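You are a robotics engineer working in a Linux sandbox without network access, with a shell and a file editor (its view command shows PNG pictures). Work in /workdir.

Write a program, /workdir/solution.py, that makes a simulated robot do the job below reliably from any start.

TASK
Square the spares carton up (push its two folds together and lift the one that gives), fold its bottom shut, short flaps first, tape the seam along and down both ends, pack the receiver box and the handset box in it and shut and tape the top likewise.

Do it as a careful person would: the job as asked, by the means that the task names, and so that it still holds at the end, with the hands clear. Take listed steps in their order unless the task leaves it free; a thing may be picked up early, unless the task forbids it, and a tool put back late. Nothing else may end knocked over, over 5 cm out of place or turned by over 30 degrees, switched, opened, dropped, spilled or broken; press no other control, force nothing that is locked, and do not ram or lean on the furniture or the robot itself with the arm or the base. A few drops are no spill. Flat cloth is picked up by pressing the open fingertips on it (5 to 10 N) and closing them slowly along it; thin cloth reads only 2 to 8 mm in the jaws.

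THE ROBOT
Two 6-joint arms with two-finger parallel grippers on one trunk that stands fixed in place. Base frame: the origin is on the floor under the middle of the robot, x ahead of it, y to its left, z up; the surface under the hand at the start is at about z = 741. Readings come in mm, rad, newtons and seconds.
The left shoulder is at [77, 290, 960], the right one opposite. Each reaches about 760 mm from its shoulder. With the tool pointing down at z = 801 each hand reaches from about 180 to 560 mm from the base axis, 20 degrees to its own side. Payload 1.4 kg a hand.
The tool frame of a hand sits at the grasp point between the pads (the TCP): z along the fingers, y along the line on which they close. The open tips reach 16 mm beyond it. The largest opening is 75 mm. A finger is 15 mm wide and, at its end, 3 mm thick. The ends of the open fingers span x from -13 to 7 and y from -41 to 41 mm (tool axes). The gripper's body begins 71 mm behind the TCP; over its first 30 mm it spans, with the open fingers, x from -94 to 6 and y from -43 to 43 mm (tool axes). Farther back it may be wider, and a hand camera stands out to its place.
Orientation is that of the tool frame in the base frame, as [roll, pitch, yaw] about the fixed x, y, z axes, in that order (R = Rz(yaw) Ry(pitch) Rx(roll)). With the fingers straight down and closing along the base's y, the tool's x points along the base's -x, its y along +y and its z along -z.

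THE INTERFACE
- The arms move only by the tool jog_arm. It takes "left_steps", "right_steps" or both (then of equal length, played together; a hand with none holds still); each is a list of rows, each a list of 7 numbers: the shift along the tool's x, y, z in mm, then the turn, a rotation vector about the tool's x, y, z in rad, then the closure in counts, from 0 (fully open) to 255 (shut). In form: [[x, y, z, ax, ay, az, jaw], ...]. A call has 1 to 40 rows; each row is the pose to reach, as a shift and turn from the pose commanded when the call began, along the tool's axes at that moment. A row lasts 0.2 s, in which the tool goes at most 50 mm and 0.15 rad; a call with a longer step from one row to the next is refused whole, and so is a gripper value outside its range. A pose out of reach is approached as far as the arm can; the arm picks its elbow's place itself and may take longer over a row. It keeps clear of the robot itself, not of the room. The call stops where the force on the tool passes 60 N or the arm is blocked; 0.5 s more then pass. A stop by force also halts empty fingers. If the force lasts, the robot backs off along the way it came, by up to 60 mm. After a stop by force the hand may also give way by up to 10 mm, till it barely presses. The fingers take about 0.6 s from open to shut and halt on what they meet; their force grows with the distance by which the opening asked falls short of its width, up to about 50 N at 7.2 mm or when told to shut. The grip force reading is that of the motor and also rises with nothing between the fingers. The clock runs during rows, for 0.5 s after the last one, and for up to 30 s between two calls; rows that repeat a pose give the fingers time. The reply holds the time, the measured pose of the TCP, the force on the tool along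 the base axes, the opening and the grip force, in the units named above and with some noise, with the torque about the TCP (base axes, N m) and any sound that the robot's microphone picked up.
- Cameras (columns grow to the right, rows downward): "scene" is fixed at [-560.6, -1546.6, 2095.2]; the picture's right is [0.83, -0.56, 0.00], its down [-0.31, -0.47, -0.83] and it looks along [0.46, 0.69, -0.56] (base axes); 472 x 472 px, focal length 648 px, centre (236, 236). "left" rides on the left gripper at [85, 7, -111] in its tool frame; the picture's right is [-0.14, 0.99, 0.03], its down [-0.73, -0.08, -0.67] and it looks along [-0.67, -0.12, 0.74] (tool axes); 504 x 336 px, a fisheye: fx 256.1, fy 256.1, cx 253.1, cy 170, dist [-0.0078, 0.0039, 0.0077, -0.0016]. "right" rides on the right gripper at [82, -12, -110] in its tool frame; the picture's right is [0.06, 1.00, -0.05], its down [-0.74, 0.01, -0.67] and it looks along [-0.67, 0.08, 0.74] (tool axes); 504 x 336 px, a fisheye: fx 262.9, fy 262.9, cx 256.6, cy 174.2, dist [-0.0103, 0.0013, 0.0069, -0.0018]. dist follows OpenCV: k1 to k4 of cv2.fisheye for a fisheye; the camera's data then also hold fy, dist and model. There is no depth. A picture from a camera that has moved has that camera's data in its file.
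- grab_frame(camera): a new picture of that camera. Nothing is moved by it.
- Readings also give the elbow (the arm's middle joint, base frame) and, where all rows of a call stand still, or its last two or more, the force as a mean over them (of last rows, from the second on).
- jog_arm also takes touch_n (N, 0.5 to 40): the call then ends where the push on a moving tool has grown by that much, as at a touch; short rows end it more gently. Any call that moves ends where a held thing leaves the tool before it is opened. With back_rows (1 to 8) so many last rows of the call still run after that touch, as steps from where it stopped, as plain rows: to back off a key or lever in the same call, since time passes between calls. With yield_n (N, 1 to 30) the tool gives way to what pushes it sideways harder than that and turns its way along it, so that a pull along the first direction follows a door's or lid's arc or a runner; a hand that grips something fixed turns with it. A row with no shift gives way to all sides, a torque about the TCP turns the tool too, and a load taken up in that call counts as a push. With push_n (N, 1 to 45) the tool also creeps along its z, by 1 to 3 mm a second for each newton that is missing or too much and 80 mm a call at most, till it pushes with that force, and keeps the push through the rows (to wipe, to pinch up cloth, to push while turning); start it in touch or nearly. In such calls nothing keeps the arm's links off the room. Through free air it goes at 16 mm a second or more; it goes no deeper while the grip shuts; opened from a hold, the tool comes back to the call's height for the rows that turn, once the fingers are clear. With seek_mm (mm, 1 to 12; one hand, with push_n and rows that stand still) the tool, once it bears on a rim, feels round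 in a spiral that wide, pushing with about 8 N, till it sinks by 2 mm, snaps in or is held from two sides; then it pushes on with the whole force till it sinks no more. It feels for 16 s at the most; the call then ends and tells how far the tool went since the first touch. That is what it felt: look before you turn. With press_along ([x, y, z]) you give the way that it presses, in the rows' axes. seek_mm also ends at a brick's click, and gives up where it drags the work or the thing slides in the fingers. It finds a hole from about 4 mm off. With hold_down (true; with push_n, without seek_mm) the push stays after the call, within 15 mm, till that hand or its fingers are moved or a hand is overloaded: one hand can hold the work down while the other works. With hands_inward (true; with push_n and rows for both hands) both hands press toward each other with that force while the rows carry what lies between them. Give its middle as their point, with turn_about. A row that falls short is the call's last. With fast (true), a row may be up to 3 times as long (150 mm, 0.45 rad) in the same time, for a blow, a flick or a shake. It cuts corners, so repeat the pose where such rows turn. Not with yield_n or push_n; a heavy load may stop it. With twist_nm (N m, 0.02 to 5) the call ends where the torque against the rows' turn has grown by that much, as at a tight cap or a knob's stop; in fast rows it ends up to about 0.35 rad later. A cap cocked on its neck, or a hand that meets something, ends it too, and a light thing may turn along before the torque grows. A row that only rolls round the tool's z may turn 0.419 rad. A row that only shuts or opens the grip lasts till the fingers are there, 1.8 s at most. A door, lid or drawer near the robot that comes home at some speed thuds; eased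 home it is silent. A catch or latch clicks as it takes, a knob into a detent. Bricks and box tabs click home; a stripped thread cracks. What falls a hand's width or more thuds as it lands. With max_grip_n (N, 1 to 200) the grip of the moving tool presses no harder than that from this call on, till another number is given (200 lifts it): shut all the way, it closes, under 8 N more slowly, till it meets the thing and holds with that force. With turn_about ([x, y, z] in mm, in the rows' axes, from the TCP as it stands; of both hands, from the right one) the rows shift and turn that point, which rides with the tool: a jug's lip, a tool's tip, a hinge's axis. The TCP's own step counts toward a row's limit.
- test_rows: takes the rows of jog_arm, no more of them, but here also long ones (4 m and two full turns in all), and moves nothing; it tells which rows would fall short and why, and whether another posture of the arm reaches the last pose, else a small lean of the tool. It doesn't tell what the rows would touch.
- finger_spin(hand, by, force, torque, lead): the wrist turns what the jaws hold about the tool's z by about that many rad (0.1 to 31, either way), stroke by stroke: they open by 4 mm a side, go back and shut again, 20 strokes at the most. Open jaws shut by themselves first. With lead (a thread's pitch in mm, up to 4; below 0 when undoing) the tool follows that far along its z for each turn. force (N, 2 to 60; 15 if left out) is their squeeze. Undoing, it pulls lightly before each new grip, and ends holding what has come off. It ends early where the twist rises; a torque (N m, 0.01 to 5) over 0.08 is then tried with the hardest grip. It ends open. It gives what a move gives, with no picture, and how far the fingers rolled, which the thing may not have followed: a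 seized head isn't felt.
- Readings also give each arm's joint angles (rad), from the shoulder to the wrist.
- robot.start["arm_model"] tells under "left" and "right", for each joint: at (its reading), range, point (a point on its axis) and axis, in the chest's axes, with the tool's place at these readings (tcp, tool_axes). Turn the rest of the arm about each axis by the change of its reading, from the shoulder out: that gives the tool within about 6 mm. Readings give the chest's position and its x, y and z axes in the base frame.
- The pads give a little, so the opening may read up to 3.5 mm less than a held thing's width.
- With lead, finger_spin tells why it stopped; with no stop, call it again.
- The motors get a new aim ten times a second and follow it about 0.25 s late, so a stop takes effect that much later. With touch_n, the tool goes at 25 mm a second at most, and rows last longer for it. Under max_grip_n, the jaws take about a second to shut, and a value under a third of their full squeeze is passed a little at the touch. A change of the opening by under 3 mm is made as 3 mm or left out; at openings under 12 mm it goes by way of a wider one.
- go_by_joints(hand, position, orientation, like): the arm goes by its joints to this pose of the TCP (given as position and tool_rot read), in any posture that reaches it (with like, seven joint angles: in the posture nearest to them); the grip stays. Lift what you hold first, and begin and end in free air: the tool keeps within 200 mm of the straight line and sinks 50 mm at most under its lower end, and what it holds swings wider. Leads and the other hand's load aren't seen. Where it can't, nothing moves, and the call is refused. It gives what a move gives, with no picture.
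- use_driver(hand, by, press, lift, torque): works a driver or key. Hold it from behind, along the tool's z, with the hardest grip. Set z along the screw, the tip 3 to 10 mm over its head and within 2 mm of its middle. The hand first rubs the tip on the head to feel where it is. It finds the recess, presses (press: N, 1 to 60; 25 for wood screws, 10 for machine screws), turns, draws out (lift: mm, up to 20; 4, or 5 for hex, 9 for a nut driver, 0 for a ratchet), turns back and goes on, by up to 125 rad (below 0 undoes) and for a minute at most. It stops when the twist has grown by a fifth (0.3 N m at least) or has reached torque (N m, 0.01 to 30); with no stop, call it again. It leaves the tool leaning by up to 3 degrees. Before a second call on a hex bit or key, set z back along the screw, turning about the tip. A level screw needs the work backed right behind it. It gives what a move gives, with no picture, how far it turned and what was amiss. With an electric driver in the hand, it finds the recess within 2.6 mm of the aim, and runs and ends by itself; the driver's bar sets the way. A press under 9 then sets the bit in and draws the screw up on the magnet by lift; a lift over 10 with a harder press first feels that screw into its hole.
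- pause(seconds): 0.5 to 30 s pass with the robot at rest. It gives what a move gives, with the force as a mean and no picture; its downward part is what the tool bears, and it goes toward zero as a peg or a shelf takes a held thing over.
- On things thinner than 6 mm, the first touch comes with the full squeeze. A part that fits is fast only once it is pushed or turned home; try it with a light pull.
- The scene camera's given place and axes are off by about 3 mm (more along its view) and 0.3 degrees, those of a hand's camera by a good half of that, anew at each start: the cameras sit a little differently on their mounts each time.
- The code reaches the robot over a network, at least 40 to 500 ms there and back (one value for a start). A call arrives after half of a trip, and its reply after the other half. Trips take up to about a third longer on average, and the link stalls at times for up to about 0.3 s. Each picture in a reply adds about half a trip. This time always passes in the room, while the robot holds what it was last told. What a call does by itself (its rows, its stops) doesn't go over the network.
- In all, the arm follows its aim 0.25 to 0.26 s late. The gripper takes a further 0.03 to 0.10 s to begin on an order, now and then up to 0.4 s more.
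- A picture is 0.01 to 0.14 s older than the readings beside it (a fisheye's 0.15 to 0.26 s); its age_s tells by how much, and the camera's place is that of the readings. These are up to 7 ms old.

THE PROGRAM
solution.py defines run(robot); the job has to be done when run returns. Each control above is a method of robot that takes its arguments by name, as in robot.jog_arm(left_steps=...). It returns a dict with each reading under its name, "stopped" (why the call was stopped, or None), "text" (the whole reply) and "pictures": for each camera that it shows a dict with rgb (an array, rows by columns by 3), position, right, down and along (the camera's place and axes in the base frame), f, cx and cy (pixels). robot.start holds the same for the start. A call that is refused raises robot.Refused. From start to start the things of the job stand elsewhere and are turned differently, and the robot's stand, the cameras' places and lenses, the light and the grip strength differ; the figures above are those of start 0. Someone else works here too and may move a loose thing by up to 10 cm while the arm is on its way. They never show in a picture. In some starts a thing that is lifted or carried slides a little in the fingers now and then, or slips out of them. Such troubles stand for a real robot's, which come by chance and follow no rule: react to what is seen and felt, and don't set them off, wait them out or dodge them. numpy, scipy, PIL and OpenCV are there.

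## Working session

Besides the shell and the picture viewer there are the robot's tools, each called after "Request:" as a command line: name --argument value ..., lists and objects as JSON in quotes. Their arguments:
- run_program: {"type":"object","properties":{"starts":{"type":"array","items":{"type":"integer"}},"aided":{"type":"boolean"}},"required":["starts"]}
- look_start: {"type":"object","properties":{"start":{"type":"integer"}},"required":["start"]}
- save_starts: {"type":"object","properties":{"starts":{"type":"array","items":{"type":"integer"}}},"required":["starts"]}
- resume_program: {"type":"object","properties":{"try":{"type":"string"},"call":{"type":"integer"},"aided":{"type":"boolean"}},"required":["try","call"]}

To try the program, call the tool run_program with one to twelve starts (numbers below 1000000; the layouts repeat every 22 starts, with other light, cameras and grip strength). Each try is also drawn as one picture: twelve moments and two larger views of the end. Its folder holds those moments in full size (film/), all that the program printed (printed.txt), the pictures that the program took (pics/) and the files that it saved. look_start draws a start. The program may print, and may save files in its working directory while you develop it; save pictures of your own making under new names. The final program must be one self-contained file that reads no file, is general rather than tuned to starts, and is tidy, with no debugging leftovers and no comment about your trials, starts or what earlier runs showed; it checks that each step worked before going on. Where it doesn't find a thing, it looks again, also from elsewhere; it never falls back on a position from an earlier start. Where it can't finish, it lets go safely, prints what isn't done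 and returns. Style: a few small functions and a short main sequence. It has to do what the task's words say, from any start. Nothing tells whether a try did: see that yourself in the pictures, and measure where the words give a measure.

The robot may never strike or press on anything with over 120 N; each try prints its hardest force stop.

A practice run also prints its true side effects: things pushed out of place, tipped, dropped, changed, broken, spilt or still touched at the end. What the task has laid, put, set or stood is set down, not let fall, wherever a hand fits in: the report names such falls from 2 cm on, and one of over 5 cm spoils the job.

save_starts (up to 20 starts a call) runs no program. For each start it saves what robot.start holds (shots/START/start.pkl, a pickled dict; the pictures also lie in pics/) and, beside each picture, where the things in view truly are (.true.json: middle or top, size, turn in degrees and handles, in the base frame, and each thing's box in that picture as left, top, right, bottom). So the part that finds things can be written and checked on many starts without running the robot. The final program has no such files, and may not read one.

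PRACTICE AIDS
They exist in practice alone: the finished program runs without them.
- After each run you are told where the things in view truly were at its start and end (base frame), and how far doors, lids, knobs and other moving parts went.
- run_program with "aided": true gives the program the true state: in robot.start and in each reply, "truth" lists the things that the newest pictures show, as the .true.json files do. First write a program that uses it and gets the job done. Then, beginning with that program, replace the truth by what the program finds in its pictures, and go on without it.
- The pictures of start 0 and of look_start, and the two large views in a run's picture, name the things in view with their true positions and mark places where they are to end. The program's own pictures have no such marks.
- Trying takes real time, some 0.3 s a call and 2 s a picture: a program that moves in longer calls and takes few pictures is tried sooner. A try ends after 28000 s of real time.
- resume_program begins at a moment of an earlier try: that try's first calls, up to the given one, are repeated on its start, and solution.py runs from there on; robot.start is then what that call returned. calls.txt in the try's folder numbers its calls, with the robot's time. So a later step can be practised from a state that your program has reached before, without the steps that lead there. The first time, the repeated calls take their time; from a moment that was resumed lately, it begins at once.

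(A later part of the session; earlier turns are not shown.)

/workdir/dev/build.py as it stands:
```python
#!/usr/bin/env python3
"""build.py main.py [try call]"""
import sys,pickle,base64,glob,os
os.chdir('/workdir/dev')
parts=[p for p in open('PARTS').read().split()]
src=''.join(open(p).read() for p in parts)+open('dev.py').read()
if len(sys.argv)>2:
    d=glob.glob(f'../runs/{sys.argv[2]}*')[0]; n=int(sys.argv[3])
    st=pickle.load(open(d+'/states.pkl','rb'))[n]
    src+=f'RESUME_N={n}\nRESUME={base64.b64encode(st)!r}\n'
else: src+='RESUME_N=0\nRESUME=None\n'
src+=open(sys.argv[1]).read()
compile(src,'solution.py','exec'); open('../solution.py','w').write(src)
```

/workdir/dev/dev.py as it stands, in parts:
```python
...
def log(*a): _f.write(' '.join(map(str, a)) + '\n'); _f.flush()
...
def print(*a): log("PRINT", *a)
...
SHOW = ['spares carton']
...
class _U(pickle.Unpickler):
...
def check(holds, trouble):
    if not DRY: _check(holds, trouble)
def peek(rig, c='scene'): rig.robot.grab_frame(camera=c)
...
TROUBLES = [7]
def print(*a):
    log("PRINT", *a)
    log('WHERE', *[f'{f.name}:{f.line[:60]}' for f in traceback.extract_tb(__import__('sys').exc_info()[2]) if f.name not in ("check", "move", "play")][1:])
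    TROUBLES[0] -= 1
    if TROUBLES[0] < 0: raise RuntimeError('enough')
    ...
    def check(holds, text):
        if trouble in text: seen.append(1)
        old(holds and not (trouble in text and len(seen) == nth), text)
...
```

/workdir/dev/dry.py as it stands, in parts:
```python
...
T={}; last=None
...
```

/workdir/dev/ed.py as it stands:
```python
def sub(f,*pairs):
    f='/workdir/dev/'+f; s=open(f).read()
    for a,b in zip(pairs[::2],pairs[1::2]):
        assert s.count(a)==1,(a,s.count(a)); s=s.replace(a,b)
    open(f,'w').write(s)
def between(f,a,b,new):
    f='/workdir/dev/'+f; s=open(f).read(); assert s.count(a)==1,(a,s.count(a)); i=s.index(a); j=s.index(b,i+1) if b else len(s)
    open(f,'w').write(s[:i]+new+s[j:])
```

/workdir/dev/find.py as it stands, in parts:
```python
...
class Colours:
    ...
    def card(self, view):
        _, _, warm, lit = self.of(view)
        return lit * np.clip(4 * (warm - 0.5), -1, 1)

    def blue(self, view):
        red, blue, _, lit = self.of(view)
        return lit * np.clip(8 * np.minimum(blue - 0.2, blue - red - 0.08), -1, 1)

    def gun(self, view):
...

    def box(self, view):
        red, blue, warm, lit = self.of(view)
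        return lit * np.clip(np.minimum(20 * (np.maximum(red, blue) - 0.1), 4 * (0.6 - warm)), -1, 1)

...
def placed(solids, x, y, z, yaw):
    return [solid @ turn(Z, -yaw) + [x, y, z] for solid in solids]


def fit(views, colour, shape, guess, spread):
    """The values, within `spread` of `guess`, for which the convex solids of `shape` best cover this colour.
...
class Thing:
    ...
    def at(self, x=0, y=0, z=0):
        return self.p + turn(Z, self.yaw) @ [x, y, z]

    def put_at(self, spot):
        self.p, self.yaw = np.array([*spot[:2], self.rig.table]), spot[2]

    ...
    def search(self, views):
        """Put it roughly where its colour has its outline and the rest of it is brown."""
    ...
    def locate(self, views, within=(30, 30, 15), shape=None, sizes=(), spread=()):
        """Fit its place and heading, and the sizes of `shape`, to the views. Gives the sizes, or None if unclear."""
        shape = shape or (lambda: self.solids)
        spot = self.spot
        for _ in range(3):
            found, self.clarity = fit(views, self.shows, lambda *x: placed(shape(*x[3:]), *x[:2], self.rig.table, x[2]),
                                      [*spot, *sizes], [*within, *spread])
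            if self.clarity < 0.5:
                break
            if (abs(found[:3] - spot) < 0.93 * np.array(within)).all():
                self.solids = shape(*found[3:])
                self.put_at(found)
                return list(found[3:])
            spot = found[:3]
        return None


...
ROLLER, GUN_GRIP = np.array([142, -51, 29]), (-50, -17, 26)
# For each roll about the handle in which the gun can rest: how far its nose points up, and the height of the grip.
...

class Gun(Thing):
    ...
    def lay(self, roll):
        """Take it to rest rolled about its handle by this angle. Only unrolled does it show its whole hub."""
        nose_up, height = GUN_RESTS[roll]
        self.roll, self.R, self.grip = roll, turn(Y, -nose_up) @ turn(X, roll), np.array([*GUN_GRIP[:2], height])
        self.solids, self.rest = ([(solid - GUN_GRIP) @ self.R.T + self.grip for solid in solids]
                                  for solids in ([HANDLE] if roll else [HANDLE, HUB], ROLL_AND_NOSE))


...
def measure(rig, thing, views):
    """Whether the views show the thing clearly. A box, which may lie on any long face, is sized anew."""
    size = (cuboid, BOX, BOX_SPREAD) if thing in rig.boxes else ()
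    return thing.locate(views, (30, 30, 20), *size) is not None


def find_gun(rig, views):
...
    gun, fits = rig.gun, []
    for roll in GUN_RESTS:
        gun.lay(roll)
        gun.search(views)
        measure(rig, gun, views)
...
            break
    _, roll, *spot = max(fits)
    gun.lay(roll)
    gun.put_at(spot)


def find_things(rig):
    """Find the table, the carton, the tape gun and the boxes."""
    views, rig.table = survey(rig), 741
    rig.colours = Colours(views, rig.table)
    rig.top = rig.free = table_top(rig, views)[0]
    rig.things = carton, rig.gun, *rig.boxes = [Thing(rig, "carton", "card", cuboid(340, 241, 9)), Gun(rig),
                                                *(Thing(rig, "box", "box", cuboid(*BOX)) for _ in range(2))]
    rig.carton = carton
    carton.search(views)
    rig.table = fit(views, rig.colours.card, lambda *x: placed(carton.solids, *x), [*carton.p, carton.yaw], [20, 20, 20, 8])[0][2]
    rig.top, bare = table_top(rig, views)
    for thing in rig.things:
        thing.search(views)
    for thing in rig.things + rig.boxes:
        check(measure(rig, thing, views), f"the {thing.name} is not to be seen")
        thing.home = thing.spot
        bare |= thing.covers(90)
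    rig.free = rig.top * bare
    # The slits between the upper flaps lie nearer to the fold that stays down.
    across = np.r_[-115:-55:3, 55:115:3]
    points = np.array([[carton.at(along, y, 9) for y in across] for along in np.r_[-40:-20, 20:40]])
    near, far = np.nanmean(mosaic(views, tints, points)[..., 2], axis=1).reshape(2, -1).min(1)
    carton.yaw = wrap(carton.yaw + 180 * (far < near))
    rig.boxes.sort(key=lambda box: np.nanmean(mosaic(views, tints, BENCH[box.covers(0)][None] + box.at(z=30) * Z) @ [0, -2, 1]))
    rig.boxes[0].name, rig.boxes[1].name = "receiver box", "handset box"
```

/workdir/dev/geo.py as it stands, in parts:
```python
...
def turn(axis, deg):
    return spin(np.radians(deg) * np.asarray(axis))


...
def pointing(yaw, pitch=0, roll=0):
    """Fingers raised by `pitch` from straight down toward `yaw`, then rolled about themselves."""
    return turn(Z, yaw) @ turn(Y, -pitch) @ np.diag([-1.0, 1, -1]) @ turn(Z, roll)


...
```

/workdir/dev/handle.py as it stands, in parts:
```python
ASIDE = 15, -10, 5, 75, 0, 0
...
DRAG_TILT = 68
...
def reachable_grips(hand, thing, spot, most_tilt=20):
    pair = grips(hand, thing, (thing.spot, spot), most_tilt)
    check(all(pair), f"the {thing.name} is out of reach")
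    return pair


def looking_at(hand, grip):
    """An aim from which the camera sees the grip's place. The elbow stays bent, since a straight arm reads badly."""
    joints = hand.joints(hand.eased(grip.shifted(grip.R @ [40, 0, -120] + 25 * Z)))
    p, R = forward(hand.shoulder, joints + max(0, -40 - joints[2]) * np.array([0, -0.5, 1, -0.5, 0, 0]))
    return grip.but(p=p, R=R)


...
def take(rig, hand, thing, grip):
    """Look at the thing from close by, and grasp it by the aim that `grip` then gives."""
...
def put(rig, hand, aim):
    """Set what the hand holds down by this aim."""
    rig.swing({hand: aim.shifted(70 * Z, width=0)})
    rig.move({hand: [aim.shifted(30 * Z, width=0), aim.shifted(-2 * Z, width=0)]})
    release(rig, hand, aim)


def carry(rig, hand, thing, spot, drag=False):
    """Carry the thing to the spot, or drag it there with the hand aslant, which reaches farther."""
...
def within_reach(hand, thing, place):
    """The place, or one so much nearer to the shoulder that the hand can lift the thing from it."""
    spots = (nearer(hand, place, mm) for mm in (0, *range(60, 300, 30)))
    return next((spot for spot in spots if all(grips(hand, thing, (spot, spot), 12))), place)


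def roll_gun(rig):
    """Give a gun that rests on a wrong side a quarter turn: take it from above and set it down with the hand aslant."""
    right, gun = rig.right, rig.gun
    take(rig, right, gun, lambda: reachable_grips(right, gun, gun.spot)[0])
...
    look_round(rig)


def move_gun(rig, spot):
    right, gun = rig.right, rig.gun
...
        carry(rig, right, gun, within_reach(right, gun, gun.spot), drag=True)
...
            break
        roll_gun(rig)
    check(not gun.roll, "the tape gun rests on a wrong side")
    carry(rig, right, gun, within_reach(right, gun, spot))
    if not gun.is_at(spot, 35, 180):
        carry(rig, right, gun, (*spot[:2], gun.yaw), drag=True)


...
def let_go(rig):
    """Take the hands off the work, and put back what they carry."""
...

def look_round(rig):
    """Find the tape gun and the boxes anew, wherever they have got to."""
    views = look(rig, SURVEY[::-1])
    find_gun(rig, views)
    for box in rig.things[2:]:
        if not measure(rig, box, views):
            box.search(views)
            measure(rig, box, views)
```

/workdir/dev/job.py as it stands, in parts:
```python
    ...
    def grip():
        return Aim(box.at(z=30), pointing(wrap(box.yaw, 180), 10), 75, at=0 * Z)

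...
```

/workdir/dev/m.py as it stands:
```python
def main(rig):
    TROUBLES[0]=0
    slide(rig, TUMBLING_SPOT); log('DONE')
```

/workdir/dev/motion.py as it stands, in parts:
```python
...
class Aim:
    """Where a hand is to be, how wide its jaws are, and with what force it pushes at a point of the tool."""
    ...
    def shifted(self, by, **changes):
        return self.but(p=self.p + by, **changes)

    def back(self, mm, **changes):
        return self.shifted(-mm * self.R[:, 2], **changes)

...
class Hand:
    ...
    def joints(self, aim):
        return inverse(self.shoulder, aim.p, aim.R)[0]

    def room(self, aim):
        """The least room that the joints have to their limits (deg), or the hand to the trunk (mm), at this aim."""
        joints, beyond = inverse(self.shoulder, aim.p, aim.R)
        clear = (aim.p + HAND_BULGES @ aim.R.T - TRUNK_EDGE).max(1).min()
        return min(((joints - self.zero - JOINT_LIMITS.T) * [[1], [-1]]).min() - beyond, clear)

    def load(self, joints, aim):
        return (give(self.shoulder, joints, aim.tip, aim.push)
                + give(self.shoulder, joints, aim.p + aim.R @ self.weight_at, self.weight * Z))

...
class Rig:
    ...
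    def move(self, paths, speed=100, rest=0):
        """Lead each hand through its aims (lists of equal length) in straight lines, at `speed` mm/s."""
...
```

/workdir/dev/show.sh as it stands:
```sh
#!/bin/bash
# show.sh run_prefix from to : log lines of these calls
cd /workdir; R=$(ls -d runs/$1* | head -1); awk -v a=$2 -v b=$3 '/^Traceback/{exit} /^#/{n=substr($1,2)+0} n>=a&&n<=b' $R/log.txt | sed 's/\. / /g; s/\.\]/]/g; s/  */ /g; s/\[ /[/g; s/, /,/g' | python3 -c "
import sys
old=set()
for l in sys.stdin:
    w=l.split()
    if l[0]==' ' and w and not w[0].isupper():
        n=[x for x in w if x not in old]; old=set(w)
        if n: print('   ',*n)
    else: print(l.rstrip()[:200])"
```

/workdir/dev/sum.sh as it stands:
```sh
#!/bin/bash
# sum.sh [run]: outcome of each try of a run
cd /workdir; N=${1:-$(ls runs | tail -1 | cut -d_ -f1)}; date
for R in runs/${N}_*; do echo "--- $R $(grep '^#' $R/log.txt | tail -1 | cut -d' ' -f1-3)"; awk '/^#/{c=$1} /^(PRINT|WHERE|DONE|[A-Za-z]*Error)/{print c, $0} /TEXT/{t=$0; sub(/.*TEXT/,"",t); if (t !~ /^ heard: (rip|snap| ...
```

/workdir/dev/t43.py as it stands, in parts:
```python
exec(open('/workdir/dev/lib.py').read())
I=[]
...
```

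```bash
cd /workdir/dev; python3 - <<'E'
from ed import *
sub('find.py',"{0: (0, 26), 90: (7, 23), -90: (21, 47), -180: (4, 28)}","{0: (0, 26), 90: (7, 23), 180: (4, 28), 270: (21, 47)}",
'''    def box(self, view):''','''    def gun(self, view):
        return np.maximum(self.blue(view), self.card(view))

    def box(self, view):''',
'''def find_things(rig):''','''def find_gun(rig, views):
    """Find the gun by its handle, and the side on which it rests by where its tape roll is."""
    gun, fits = rig.gun, []
    for roll in GUN_RESTS:
        gun.lay(roll)
        gun.search(views)
        measure(rig, gun, views)
        _, clarity = fit(views, rig.colours.gun, lambda *x: placed([gun.solids[0], gun.rest[0]], *x), [*gun.p, gun.yaw], [3] * 4)
        fits.append((clarity + gun.clarity / 2, roll, *gun.spot))
        if clarity > 0.75:
            break
    _, roll, *spot = max(fits)
    gun.lay(roll)
    gun.put_at(spot)


def find_things(rig):''')
between('handle.py','def find_gun','def look_round','')
between('handle.py','def roll_gun','def move_gun','''def roll_gun(rig):
    """Give a gun that rests on a wrong side a quarter turn: take it from above and set it down with the hand aslant."""
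    right, gun = rig.right, rig.gun
    take(rig, right, gun, lambda: reachable_grips(right, gun, gun.spot)[0])
    rig.move({right: right.aim.shifted(90 * Z)})
    on_gun = (turn(Z, gun.yaw) @ gun.R).T @ right.taken_at.R
    gun.lay(gun.roll - 90)
    gun.put_at(ROLLING_SPOT)
    R = turn(Z, gun.yaw) @ turn(X, 16) @ gun.R @ on_gun
    put(rig, right, Aim(gun.at(*gun.grip) + 16 * Z, R, 64, at=0 * Z))
    look_round(rig)


''')
sub('handle.py','''    for _ in range(3):
        if gun.roll:
            roll_gun(rig)
    check(not gun.roll, "the tape gun rests on a wrong side")
    carry(rig, right, gun, within_reach(right, gun, gun.spot), drag=True)
''','''    for _ in GUN_RESTS:
        carry(rig, right, gun, within_reach(right, gun, gun.spot), drag=True)
        if not gun.roll:
            break
        roll_gun(rig)
    check(not gun.roll, "the tape gun rests on a wrong side")
''',"PARKING, BESIDE_WORK, BETWEEN_HANDS, ROLLING_PLACE = (420, 350), (440, 230), (420, -20), (530, -480)","PARKING, BESIDE_WORK, BETWEEN_HANDS, ROLLING_SPOT = (420, 350), (440, 230), (420, -20), (520, -520, 58)")
E
cat > t45.py <<'E'
exec(open('/workdir/dev/lib.py').read())
rig,vs=pickle.load(open('/workdir/v/098_start103.pk','rb')); gun=rig.gun; h=rig.right
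for spot in ((475,-540,48),(500,-520,58),(520,-520,58),(560,-520,62)):
  for roll in (90,180,270):
    o=[]
    for half in (0,180):
      for lean in (10,40):
        gun.lay(roll); on=gun.R.T@pointing(0,lean,half); gun.lay(roll-90); gun.put_at(spot)
        a=Aim(gun.at(*gun.grip)+16*Z,turn(Z,gun.yaw)@turn(X,16)@gun.R@on,64,at=0*Z); o+=[[round(h.room(x)) for x in (a,a.back(45),a.shifted(70*Z))],round(looking_at(h,a).p[2]-rig.table)]
    print(spot,roll,*o,h.joints(a).round(),within_reach(h,gun,gun.spot))
E
python3 t45.py; cat go.sh; cat m.py
```

```text
(475, -540, 48) 90 [5, -3, 16] 99 [2, -3, 14] 89 [2, -6, 14] 101 [16, 13, 25] 101 [-53.  65.  27. -74.  44.  86.] [ 475. -540.   48.]
(475, -540, 48) 180 [3, -5, 14] 90 [-5, -11, 5] 72 [1, -8, 11] 101 [8, 4, 15] 93 [-54.  72.  23. -82.  47.  96.] [ 475. -540.   48.]
(475, -540, 48) 270 [15, 10, 25] 102 [-1, -9, 11] 92 [4, -4, 15] 104 [5, -2, 15] 104 [-49.  65.  35. -85.  26.  93.] [ 475. -540.   48.]
(500, -520, 58) 90 [7, -1, 17] 99 [10, 7, 21] 89 [8, 1, 19] 101 [26, 24, 32] 101 [-50.  67.  18. -64.  50.  83.] [ 500. -520.   58.]
(500, -520, 58) 180 [6, -3, 16] 90 [3, -1, 12] 72 [7, -1, 17] 101 [18, 15, 22] 93 [-50.  73.  14. -72.  54.  93.] [ 500. -520.   58.]
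(500, -520, 58) 270 [14, 8, 24] 102 [4, -3, 15] 92 [7, -1, 18] 104 [13, 8, 22] 104 [-46.  65.  28. -77.  33.  90.] [ 500. -520.   58.]
(520, -520, 58) 90 [11, 3, 21] 99 [13, 9, 23] 89 [12, 4, 21] 101 [27, 25, 31] 101 [-48.  68.  14. -62.  48.  84.] [ 520. -520.   58.]
(520, -520, 58) 180 [9, 1, 20] 90 [6, 1, 15] 72 [10, 2, 19] 101 [20, 17, 21] 93 [-48.  74.  10. -70.  52.  94.] [ 520. -520.   58.]
(520, -520, 58) 270 [18, 12, 28] 102 [8, 1, 18] 92 [11, 3, 21] 104 [16, 10, 24] 104 [-44.  66.  24. -74.  31.  91.] [ 520. -520.   58.]
(560, -520, 62) 90 [18, 11, 27] 99 [22, 18, 28] 89 [20, 13, 27] 101 [31, 34, 31] 101 [-44.  72.   1. -53.  49.  84.] [ 560. -520.   62.]
(560, -520, 62) 180 [17, 10, 26] 90 [15, 11, 23] 72 [19, 11, 20] 101 [21, 23, 21] 93 [-45.  77.  -3. -61.  52.  94.] [ 560. -520.   62.]
(560, -520, 62) 270 [25, 18, 33] 102 [16, 9, 25] 92 [19, 11, 21] 104 [24, 19, 24] 104 [-41.  69.  13. -65.  32.  91.] [ 560. -520.   62.]
#!/bin/bash
# go.sh run call [dry tweaks]: build dev/m.py for a resume; spoil solution.py if the dry run fails
cd /workdir; python3 dev/build.py m.py $1 $2 || echo "fail (" > solution.py
O=$(python3 dev/dry.py "$@" 2>&1); if [ -n "$O" ]; then grep -E "line .* in|Trouble|Error" /tmp/dry/log.txt | tail -n 7; echo "$O" | tail -n 1; cp solution.py /tmp/dry/solution.py; echo "fail (" > solution.py; fi
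cat /tmp/dry/warn.txt
def main(rig):
    TROUBLES[0]=0
    slide(rig, TUMBLING_SPOT); log('DONE')
```

```bash
cd /workdir/dev; sed -i 's/(520, -520, 58)/(535, -520, 60)/' handle.py; cat > mk.py <<'E'
"""mk.py run call 'steps': resume build for an old rig"""
exec(open('/workdir/dev/lib.py').read())
s=sys.argv[1]; rig,vs=pickle.load(open(f'/workdir/v/{s}.pk','rb'))
open('/workdir/dev/m.py','w').write(f'''def main(rig):
    rig.gun.__class__=Gun; rig.gun.lay(0); rig.free=np.unpackbits(np.frombuffer({np.packbits(rig.free>0).tobytes()!r},np.uint8))[:rig.top.size].reshape(rig.top.shape)*rig.top
    TROUBLES[0]=2; let_go(rig); look_round(rig); {sys.argv[3]}; peek(rig); log('DONE')
SHOW+=['blue tape gun']
''')
os.system(f'python3 /workdir/dev/build.py m.py {s} {sys.argv[2]}')
E
cat >> dev.py <<'E'
_find_gun = find_gun
def find_gun(rig, views): _find_gun(rig, views); log('   ROLL', rig.gun.roll, rig.gun.spot)
E
python3 mk.py 098_start103 408 "attempt(rig,tape,UPRIGHT); tidy_up(rig)"
```

```text
(no output)
```

Request:
resume_program --try "098_start103" --call 408 --aided true

```text
start 103: the program ran to its end; ended at 1514 s after 180 calls; force stops 0; side effects: none; picture: runs/101_start103/film.png
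truly, at the start (base frame, mm): spares carton middle [449.0, -185.0, 737.0], turned -76.0 degrees; receiver box middle [375.0, 235.0, 754.0], turned 150.0 degrees; spares carton inside top [406.0, -196.0, 809.0], turned -76.0 degrees; handset box middle [457.0, 122.0, 751.0], turned 174.0 degrees; spares carton left bottom flap middle [362.0, -176.0, 743.0], turned to 0.0 degrees (shut 90.0, open 0.0); spares carton front bottom flap middle [365.0, -206.0, 737.0], turned to 0.0 degrees (shut 90.0, open 0.0); spares carton left wall middle [442.0, -156.0, 743.0], turned to 2.0 degrees (shut 90.0, open 0.0); spares carton back bottom flap middle [399.0, -342.0, 746.0], turned to 0.0 degrees (shut 90.0, open 0.0); spares carton left top flap middle [522.0, -136.0, 743.0], turned to 0.0 degrees (shut 90.0, open 0.0); spares carton back wall middle [483.0, -321.0, 746.0], turned to 178.0 degrees (shut 90.0, open 0.0); spares carton front top flap middle [533.0, -164.0, 737.0], turned to 0.0 degrees (shut 90.0, open 0.0); spares carton back top flap middle [567.0, -300.0, 746.0], turned to 0.0 degrees (shut 90.0, open 0.0)
truly, at the end (base frame, mm): spares carton middle [505.0, -36.0, 788.0], turned -37.0 degrees; blue tape gun middle [526.0, -563.0, 764.0], turned 6.0 degrees
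truly, parts that move: spares carton left bottom flap turns from 90 (shut) to 0 (open) degrees: 0 at the start, 0 to 149.7 on the way, 89.7 at the end; spares carton front bottom flap turns from 90 (shut) to 0 (open) degrees: 0 at the start, -0.6 to 90.4 on the way, 90 at the end; spares carton left wall turns from 90 (shut) to 0 (open) degrees: 2 at the start, 2 to 135 on the way, 88.7 at the end; spares carton back bottom flap turns from 90 (shut) to 0 (open) degrees: 0 at the start, 0 to 90.4 on the way, 90 at the end; spares carton left top flap turns from 90 (shut) to 0 (open) degrees: 0 at the start, -72.4 to 152.6 on the way, 92.2 at the end; spares carton back wall turns from 90 (shut) to 0 (open) degrees: 178 at the start, 45 to 178 on the way, 91.3 at the end; spares carton front top flap turns from 90 (shut) to 0 (open) degrees: 0 at the start, -9.4 to 90.4 on the way, 90.4 at the end; spares carton back top flap turns from 90 (shut) to 0 (open) degrees: 0 at the start, -12.3 to 90.5 on the way, 90.4 at the end
```

```bash
cd /workdir; dev/sum.sh | cut -c1-200; dev/show.sh $(ls runs | tail -1) 458 560 | grep -v look_round | head -70
```

```text
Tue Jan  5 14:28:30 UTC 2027
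--- runs/101_start103 #586 release 1513
#586 DONE
    bT=52 fT=52 lT=92 lW=89 rT=88 rW=89 spa[505,-36,788]y-37t90 blu[515,-585,781]y48t90
 SEEN tape gun [529 -589.8] 26.8 err [14 -4.8] -21.2 clarity 0.55
 SEEN tape gun [495.3 -575.4] 51.4 err [-19.7 9.6] 3.4 clarity 0.85
 SEEN tape gun [497.3 -577.5] 48.7 err [-17.7 7.5] 0.7 clarity 0.83
 SEEN tape gun [460.8 -561 ] 70.5 err [-54.2 24 ] 22.5 clarity 0.86
 ROLL 90 [495.3 -575.4 51.4]
#462 take 1226 R [425 -659 887] e [-1 -1 3] w75
 SEEN tape gun [506.5 -566.6] 48.8 err [-8.5 18.4] 0.8 clarity 0.86
#464 take 1228 R [476 -627 869] e [-1 1 1] w75
#465 take 1230 R [486 -615 756] e [3 0 11] w75 f [0 -1 -3]
    blu[516,-585,781]y48t90
#466 take 1232 R [486 -615 756] e [3 0 11] w52 f [0 -1 -3]
    blu[516,-584,781]y48t88
#467 roll_gun 1234 R [486 -615 846] e [-3 0 -7] w52
    blu[509,-584,850]y48t84
#468 put 1238 R [525 -572 845] e [-1 -1 -4] w52
    bT=52 rT=88 rW=89 blu[540,-533,848]y55t13
#469 put 1239 R [525 -572 773] e [-1 -1 2] w52
    blu[541,-533,781]y55t13
#470 release 1241 R [525 -572 775] e [0 -1 -1] w64
    blu[539,-532,775]y54t10
#471 release 1244 R [404 -555 832] e [-3 5 -5] w64 f [3 -3 -1]
    bT=52 blu[458,-524,764]y41t0
    fT=52 lT=92 lW=89 blu[469,-521,764]y40t0
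    fT=52 lT=92 lW=89 rT=88 rW=89
    blu[469,-521,764]y40t0
    lT=92 lW=89
    bT=52 fT=52 lT=92 lW=89 rT=88 rW=89 blu[469,-521,764]y40t0
    blu[469,-521,764]y40t0
    lW=89
    blu[469,-521,764]y40t0
 SEEN tape gun [473.4 -520.1] 41.4 err [4.4 0.9] 1.4 clarity 0.99
 ROLL 0 [473.4 -520.1 41.4]
#520 carry 1332 L [310 363 1055] e [-2 3 2] w0
#521 take 1336 R [402 -606 895] e [0 1 -1] w75
 SEEN tape gun [473.9 -519.3] 40.4 err [4.9 1.7] 0.4 clarity 0.96
#523 take 1338 R [435 -575 872] e [0 1 -2] w75
    bT=52 rT=88 rW=89
#524 take 1340 R [447 -565 759] e [-1 1 3] w75
#525 take 1343 R [447 -565 759] e [-3 1 3] w22
    blu[468,-517,764]y40t1
#526 carry 1344 R [447 -565 829] e [-2 1 -4] w22
    blu[468,-516,828]y40t0
#527 put 1346 R [454 -589 829] e [-3 -2 0] w22
    blu[469,-540,833]y48t1
#528 put 1347 R [454 -589 757] e [-1 -3 4] w22
    blu[471,-542,765]y48t1
#529 release 1349 R [454 -589 759] e [0 -2 3] w75
    blu[471,-541,764]y47t0
#530 release 1352 R [411 -631 894] e [-1 0 -4] w75
 SEEN tape gun [475.8 -539.3] 47.7 err [4.8 1.7] 0.7 clarity 0.96
#532 see_carton 1360 L [440 185 1282] e [2 0 2] w0 R [443 -194 1277] e [1 0 -1] w0
    bT=52
 SEEN carton [466.6 -93.3] -36.3 err [3.1 0.7] 0.6 clarity 0.97
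 SIZES [89.9 54.1 59.1]
#535 see_carton 1366 L [440 185 1282] e [2 0 2] w0 R [443 -194 1277] e [1 0 -1] w0
 SEEN carton [467.2 -94 ] -36.2 err [3.7 -0 ] 0.6 clarity 0.97
#538 take 1373 R [463 -576 909] e [-3 0 3] w75
    rW=89 blu[471,-541,764]y47t0
 SEEN tape gun [475.5 -541 ] 47.8 err [4.5 -0 ] 0.8 clarity 0.96
#540 take 1375 R [442 -603 872] e [0 1 1] w75
#541 take 1378 R [454 -589 759] e [0 0 1] w75
    rW=89
#542 take 1380 R [454 -589 759] e [-1 0 -2] w22
 SEAT [-1.9 -0.2 4.3]
#544 tape 1384 R [394 -529 949] e [-1 0 -4] w22
    bT=52 rT=88 blu[408,-479,950]y47t1
#545 see_carton 1386 L [440 185 1282] e [1 0 2] w0
 SEEN carton [465.9 -94.7] -36.0 err [2.4 -0.7] 0.8 clarity 0.93
#547 lay_tape 1393 L [417 -59 922] e [-2 1 -2] w72 R [587 -183 877] e [-1 0 0] w22
```

```bash
cd /workdir/dev; python3 - <<'E'
from ed import *
sub('find.py','''# For each roll about the handle in which the gun can rest: how far its nose points up, and the height of the grip.
GUN_RESTS = {0: (0, 26), 90: (7, 23), 180: (4, 28), 270: (21, 47)}''','''# For each roll about the handle in which the gun can rest: how far its nose points up, how much farther back it is
# to be gripped because of its side plate, and the height of that grip.
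GUN_RESTS = {0: (0, 0, 26), 90: (7, 20, 22), 180: (4, 16, 25), 270: (21, 20, 40)}''',
'''        nose_up, height = GUN_RESTS[roll]
''','''        nose_up, back, height = GUN_RESTS[roll]
''',"(solid - GUN_GRIP) @ self.R.T","(solid - GUN_GRIP + back * X) @ self.R.T")
sub('handle.py',"+ 16 * Z, R, 64,","+ 16 * Z, R, 70,")
E
python3 mk.py 098_start93 441 "tidy_up(rig)"
```

```text
(no output)
```

Request:
resume_program --try "098_start93" --call 441 --aided true

```text
start 93: the program ran to its end; ended at 1764 s after 318 calls; force stops 0; side effects: none; picture: runs/102_start93/film.png
truly, at the start (base frame, mm): spares carton middle [544.0, -252.0, 740.0], turned -98.0 degrees; receiver box middle [484.0, -12.0, 757.0], turned 19.0 degrees; spares carton inside top [500.0, -245.0, 811.0], turned -98.0 degrees; handset box middle [663.0, 89.0, 754.0], turned -134.0 degrees; spares carton front bottom flap middle [459.0, -240.0, 740.0], turned to 0.0 degrees (shut 90.0, open 0.0); spares carton left bottom flap middle [467.0, -210.0, 746.0], turned to 0.0 degrees (shut 90.0, open 0.0); spares carton back bottom flap middle [439.0, -378.0, 749.0], turned to 0.0 degrees (shut 90.0, open 0.0); spares carton right bottom flap middle [439.0, -408.0, 742.0], turned to -0.0 degrees (shut 90.0, open 0.0); spares carton left wall middle [548.0, -222.0, 746.0], turned to 2.0 degrees (shut 90.0, open 0.0); spares carton back wall middle [524.0, -390.0, 749.0], turned to 178.0 degrees (shut 90.0, open 0.0); spares carton right wall middle [520.0, -420.0, 742.0], turned to 2.0 degrees (shut 90.0, open 0.0); spares carton left top flap middle [630.0, -234.0, 746.0], turned to 0.0 degrees (shut 90.0, open 0.0); spares carton front top flap middle [630.0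, -264.0, 740.0], turned to 0.0 degrees (shut 90.0, open 0.0); spares carton back top flap middle [610.0, -402.0, 749.0], turned to 0.0 degrees (shut 90.0, open 0.0)
truly, at the end (base frame, mm): spares carton middle [507.0, -36.0, 790.0], turned -36.0 degrees; blue tape gun middle [633.0, -653.0, 767.0], turned -20.0 degrees
truly, parts that move: spares carton front bottom flap turns from 90 (shut) to 0 (open) degrees: 0 at the start, -0.8 to 90.5 on the way, 90 at the end; spares carton left bottom flap turns from 90 (shut) to 0 (open) degrees: 0 at the start, 0 to 154.5 on the way, 89.7 at the end; spares carton back bottom flap turns from 90 (shut) to 0 (open) degrees: 0 at the start, 0 to 90.4 on the way, 90 at the end; spares carton right bottom flap turns from 90 (shut) to 0 (open) degrees: -0 at the start, -0 to 154.6 on the way, 89.7 at the end; spares carton left wall turns from 90 (shut) to 0 (open) degrees: 2 at the start, 2 to 135 on the way, 89.2 at the end; spares carton back wall turns from 90 (shut) to 0 (open) degrees: 178 at the start, 45 to 178 on the way, 90.8 at the end; spares carton right wall turns from 90 (shut) to 0 (open) degrees: 2 at the start, 2 to 135 on the way, 89.2 at the end; spares carton left top flap turns from 90 (shut) to 0 (open) degrees: 0 at the start, -77.5 to 154.8 on the way, 93.5 at the end
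```

```bash
cd /workdir; dev/sum.sh | cut -c1-200; dev/show.sh $(ls runs | tail -1) 490 800 | grep -v "look_round" | sed 's/ [a-z][TWB]=[-0-9]*//g' | grep -v '^ *$' | head -120
```

```text
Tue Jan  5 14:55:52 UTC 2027
--- runs/102_start93 #757 release 1763
#757 DONE
 SEEN tape gun [680 -280] 90.0 err [-54 5] 1.0 clarity 0.50
 SEEN tape gun [695.2 -304.8] 97.1 err [-38.8 -19.8] 8.1 clarity 0.87
 SEEN tape gun [703.2 -298.3] 90.6 err [-30.8 -13.3] 1.6 clarity 0.84
 SEEN tape gun [659.9 -321.9] 118.4 err [-74.1 -36.9] 29.4 clarity 0.79
 ROLL 180 [703.2 -298.3 90.6]
#495 carry 1262 L [325 371 1052] e [-2 1 0] w0
#496 take 1268 R [669 -409 887] e [0 0 4] w54
    spa[507,-36,790]y-36t90 blu[707,-294,765]y86t175
    blu[708,-295,765]y86t176
 SEEN tape gun [673.6 -307.5] 84.7 err [-34.4 -12.5] -1.3 clarity 0.86
#498 take 1270 R [654 -372 872] e [-1 -1 3] w54
    blu[705,-294,765]y86t174
#499 take 1272 R [686 -359 764] e [1 -1 5] w54
    blu[705,-295,765]y86t175
#500 take 1274 R [686 -359 764] e [4 -1 11] w24 f [2 0 -3]
    blu[704,-293,771]y86t166
#501 carry 1276 R [631 -348 764] e [9 -1 10] w24
    blu[671,-283,772]y86t163
#502 release 1277 R [631 -348 764] e [4 0 6] w55
    blu[673,-283,765]y85t176
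#503 release 1280 R [587 -405 894] e [0 1 -4] w55
    blu[669,-283,765]y81t176
 SEEN tape gun [629.7 -291.1] 79.5 err [-39.3 -8.1] -1.5 clarity 0.85
#505 take 1283 R [590 -396 890] e [0 -1 2] w75
 SEEN tape gun [636 -291.9] 79.3 err [-33 -8.9] -1.7 clarity 0.86
#507 take 1285 R [622 -356 872] e [2 0 4] w75
#508 take 1287 R [643 -344 760] e [3 -2 6] w75
    blu[669,-282,765]y81t176
#509 take 1289 R [643 -344 760] e [5 -3 8] w23
    blu[673,-281,767]y80t171
#510 roll_gun 1291 R [643 -344 850] e [-8 -3 -8] w23
    blu[659,-280,839]y80t172
#511 put 1294 R [525 -572 843] e [-8 1 -27] w23 f [-2 2 4]
    blu[574,-523,838]y56t110
#512 put 1296 R [525 -572 771] e [-2 1 -5] w23 f [-1 1 2]
    blu[582,-524,789]y57t112
#513 release 1297 R [525 -572 773] e [3 -2 11] w70
    blu[606,-550,765]y60t176
#514 release 1301 R [399 -556 801] e [-1 1 -1] w70
    blu[606,-550,765]y60t176
    spa[507,-36,790]y-36t90
    blu[606,-550,765]y60t176
    blu[606,-550,765]y60t176
    spa[507,-36,790]y-36t90
    blu[606,-550,765]y60t176
 SEEN tape gun [545 -520] 70.0 err [-61 30] 10.0 clarity 0.40
 SEEN tape gun [552.4 -551.1] 69.4 err [-53.6 -1.1] 9.4 clarity 0.95
 SEEN tape gun [561.3 -546.6] 65.6 err [-44.7 3.4] 5.6 clarity 0.94
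 ROLL 180 [561.3 -546.6 65.6]
#563 take 1394 R [498 -635 890] e [0 -1 2] w75
 SEEN tape gun [564.3 -546.5] 59.5 err [-41.7 3.5] -0.5 clarity 0.89
#565 take 1396 R [535 -605 873] e [-2 0 2] w75
#566 take 1398 R [554 -598 760] e [4 -1 6] w75
    blu[606,-549,765]y60t176
#567 take 1401 R [554 -598 760] e [5 -1 4] w22
    blu[603,-542,768]y60t170
#568 roll_gun 1402 R [554 -598 850] e [-6 0 -3] w22
    blu[594,-542,848]y60t169
#569 put 1405 R [525 -572 843] e [-8 1 -23] w22 f [0 1 3]
    blu[571,-514,843]y57t105
#570 put 1407 R [525 -572 771] e [-5 2 -9] w22
    blu[576,-515,787]y56t108
#571 release 1408 R [525 -572 773] e [0 -2 11] w69 f [4 -3 -3]
    blu[644,-555,767]y57t174
#572 release 1411 R [399 -557 809] e [-2 2 -5] w70
    blu[641,-554,765]y55t176
    blu[637,-553,765]y54t176
    blu[636,-552,765]y54t174
    spa[507,-36,790]y-36t90
    blu[628,-550,765]y53t175
    blu[629,-551,765]y53t176
    blu[626,-549,765]y53t175
    blu[627,-550,765]y53t176
    blu[626,-549,765]y53t175
    blu[624,-549,765]y53t176
    blu[623,-548,765]y53t175
    blu[624,-549,765]y53t176
    spa[507,-36,790]y-36t90
    blu[610,-545,765]y51t176
    blu[609,-543,766]y51t174
    blu[611,-545,765]y51t176
 SEEN tape gun [560 -505] 65.0 err [-51 40] 14.0 clarity 0.36
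 SEEN tape gun [581.8 -546.7] 61.6 err [-29.2 -1.7] 10.6 clarity 0.73
 SEEN tape gun [592 -544.7] 56.4 err [-19 0.3] 5.4 clarity 0.74
 SEEN tape gun [546.6 -536.8] 83.4 err [-64.4 8.2] 32.4 clarity 0.61
 ROLL 180 [592 -544.7 56.4]
#621 carry 1508 L [325 371 1052] e [-3 2 1] w0
    blu[600,-541,765]y50t176
#622 take 1512 R [516 -626 895] e [3 -3 6] w54
    blu[598,-540,765]y50t175
    blu[599,-541,765]y50t176
 SEEN tape gun [559.3 -530.5] 49.2 err [-39.7 10.5] -0.8 clarity 0.89
#624 take 1514 R [525 -587 877] e [0 0 2] w54
    blu[598,-541,765]y49t176
#625 take 1516 R [539 -579 764] e [-1 1 4] w54
    blu[598,-539,765]y50t176
#626 take 1518 R [539 -579 764] e [1 0 4] w22
    blu[596,-537,766]y49t174
#627 carry 1519 R [524 -570 764] e [1 0 5] w22
    blu[587,-527,766]y49t174
#628 release 1521 R [524 -570 764] e [1 0 3] w54
    blu[589,-529,765]y50t176
#629 release 1524 R [467 -602 896] e [0 1 -4] w54
 SEEN tape gun [550.6 -519.1] 49.7 err [-38.4 9.9] -0.3 clarity 0.91
#631 take 1527 R [478 -604 892] e [3 -2 2] w75
 SEEN tape gun [549.6 -519.5] 49.9 err [-39.4 9.5] -0.1 clarity 0.90
#633 take 1528 R [520 -581 874] e [0 -1 3] w75
#634 take 1531 R [530 -569 760] e [1 -1 6] w75
    blu[590,-529,765]y51t176
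#635 take 1533 R [530 -569 760] e [4 -3 6] w22
    blu[589,-526,765]y49t176
#636 roll_gun 1534 R [530 -569 850] e [-7 2 -4] w22
    blu[577,-521,842]y50t177
#637 put 1538 R [525 -572 843] e [-3 1 -8] w22
    blu[577,-518,857]y57t106
#638 put 1540 R [525 -572 771] e [-2 1 -5] w22
    blu[581,-519,789]y57t107
#639 release 1541 R [525 -572 773] e [2 -3 10] w69 f [2 0 -2]
    blu[579,-515,786]y57t102
#640 release 1544 R [401 -561 824] e [-2 2 -5] w70
```

```bash
cd /workdir && cat dev/final.sh && cat dev/all.sh && wc -l dev/*.py && free -m && nproc
```

```text
#!/bin/bash
# build the tidy final file
cd /workdir/dev; cat $(cat PARTS) | sed 's/; tr(rig)//; s/self\.clarity/clarity/; s/raise Trouble(f"the {self.side} hand cannot reach .*/raise Trouble(f"the {self.side} hand cannot reach that far")/' > ../solution.py
python3 -c "import ast;ast.parse(open('/workdir/solution.py').read())"; wc -l ../solution.py; awk 'length>130' ../solution.py | wc -l
#!/bin/bash
# build the whole job with logging (no dry run)
cd /workdir; python3 dev/build.py ${1:-m_all.py} && python3 -m pyflakes solution.py 2>/dev/null | grep -i undefined; true
    70 dev/ba.py
    25 dev/ba2.py
    14 dev/ba3.py
    15 dev/ba4.py
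    17 dev/ba5.py
    38 dev/ba6.py
    17 dev/ba7.py
    19 dev/ba8.py
    26 dev/ba9.py
   128 dev/base0.py
    13 dev/build.py
    33 dev/cam.py
    30 dev/camerr.py
    32 dev/coll.py
   138 dev/dev.py
    42 dev/dry.py
     8 dev/ed.py
   277 dev/find.py
    48 dev/genposes.py
   107 dev/geo.py
     8 dev/gun0.py
    23 dev/gunk.py
   183 dev/handle.py
   488 dev/job.py
   280 dev/job_old.py
    39 dev/kin.py
    30 dev/layouts.py
    33 dev/lib.py
     4 dev/m.py
     2 dev/m_all.py
     6 dev/m_cal.py
    10 dev/m_inspect.py
    20 dev/m_long.py
    24 dev/m_square.py
    20 dev/m_tumble.py
     9 dev/mk.py
   182 dev/motion.py
   135 dev/motion_old.py
    10 dev/plot.py
   155 dev/see.py
    23 dev/sheet.py
     3 dev/t.py
    18 dev/t1.py
    13 dev/t10.py
    17 dev/t11.py
    14 dev/t12.py
    18 dev/t13.py
    25 dev/t14.py
    16 dev/t15.py
    14 dev/t16.py
    18 dev/t17.py
    11 dev/t18.py
    13 dev/t19.py
    16 dev/t2.py
    15 dev/t20.py
    24 dev/t21.py
    12 dev/t22.py
    12 dev/t23.py
     7 dev/t24.py
    13 dev/t25.py
     3 dev/t26.py
    28 dev/t27.py
    15 dev/t28.py
     5 dev/t29.py
    19 dev/t3.py
    18 dev/t30.py
    15 dev/t31.py
     7 dev/t32.py
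    25 dev/t33.py
     6 dev/t34.py
    13 dev/t35.py
    13 dev/t36.py
    15 dev/t37.py
    11 dev/t38.py
    12 dev/t39.py
    16 dev/t4.py
     8 dev/t40.py
    19 dev/t41.py
    11 dev/t42.py
     9 dev/t43.py
    10 dev/t44.py
    10 dev/t45.py
     8 dev/t5.py
    34 dev/t6.py
    39 dev/t7.py
    31 dev/t8.py
    19 dev/t9.py
    31 dev/tapek.py
    61 dev/x1.py
     7 dev/zoom.py
  3578 total
               total        used        free      shared  buff/cache   available
Mem:            3983         378        3430          13         432        3605
Swap:              0           0           0
2
```

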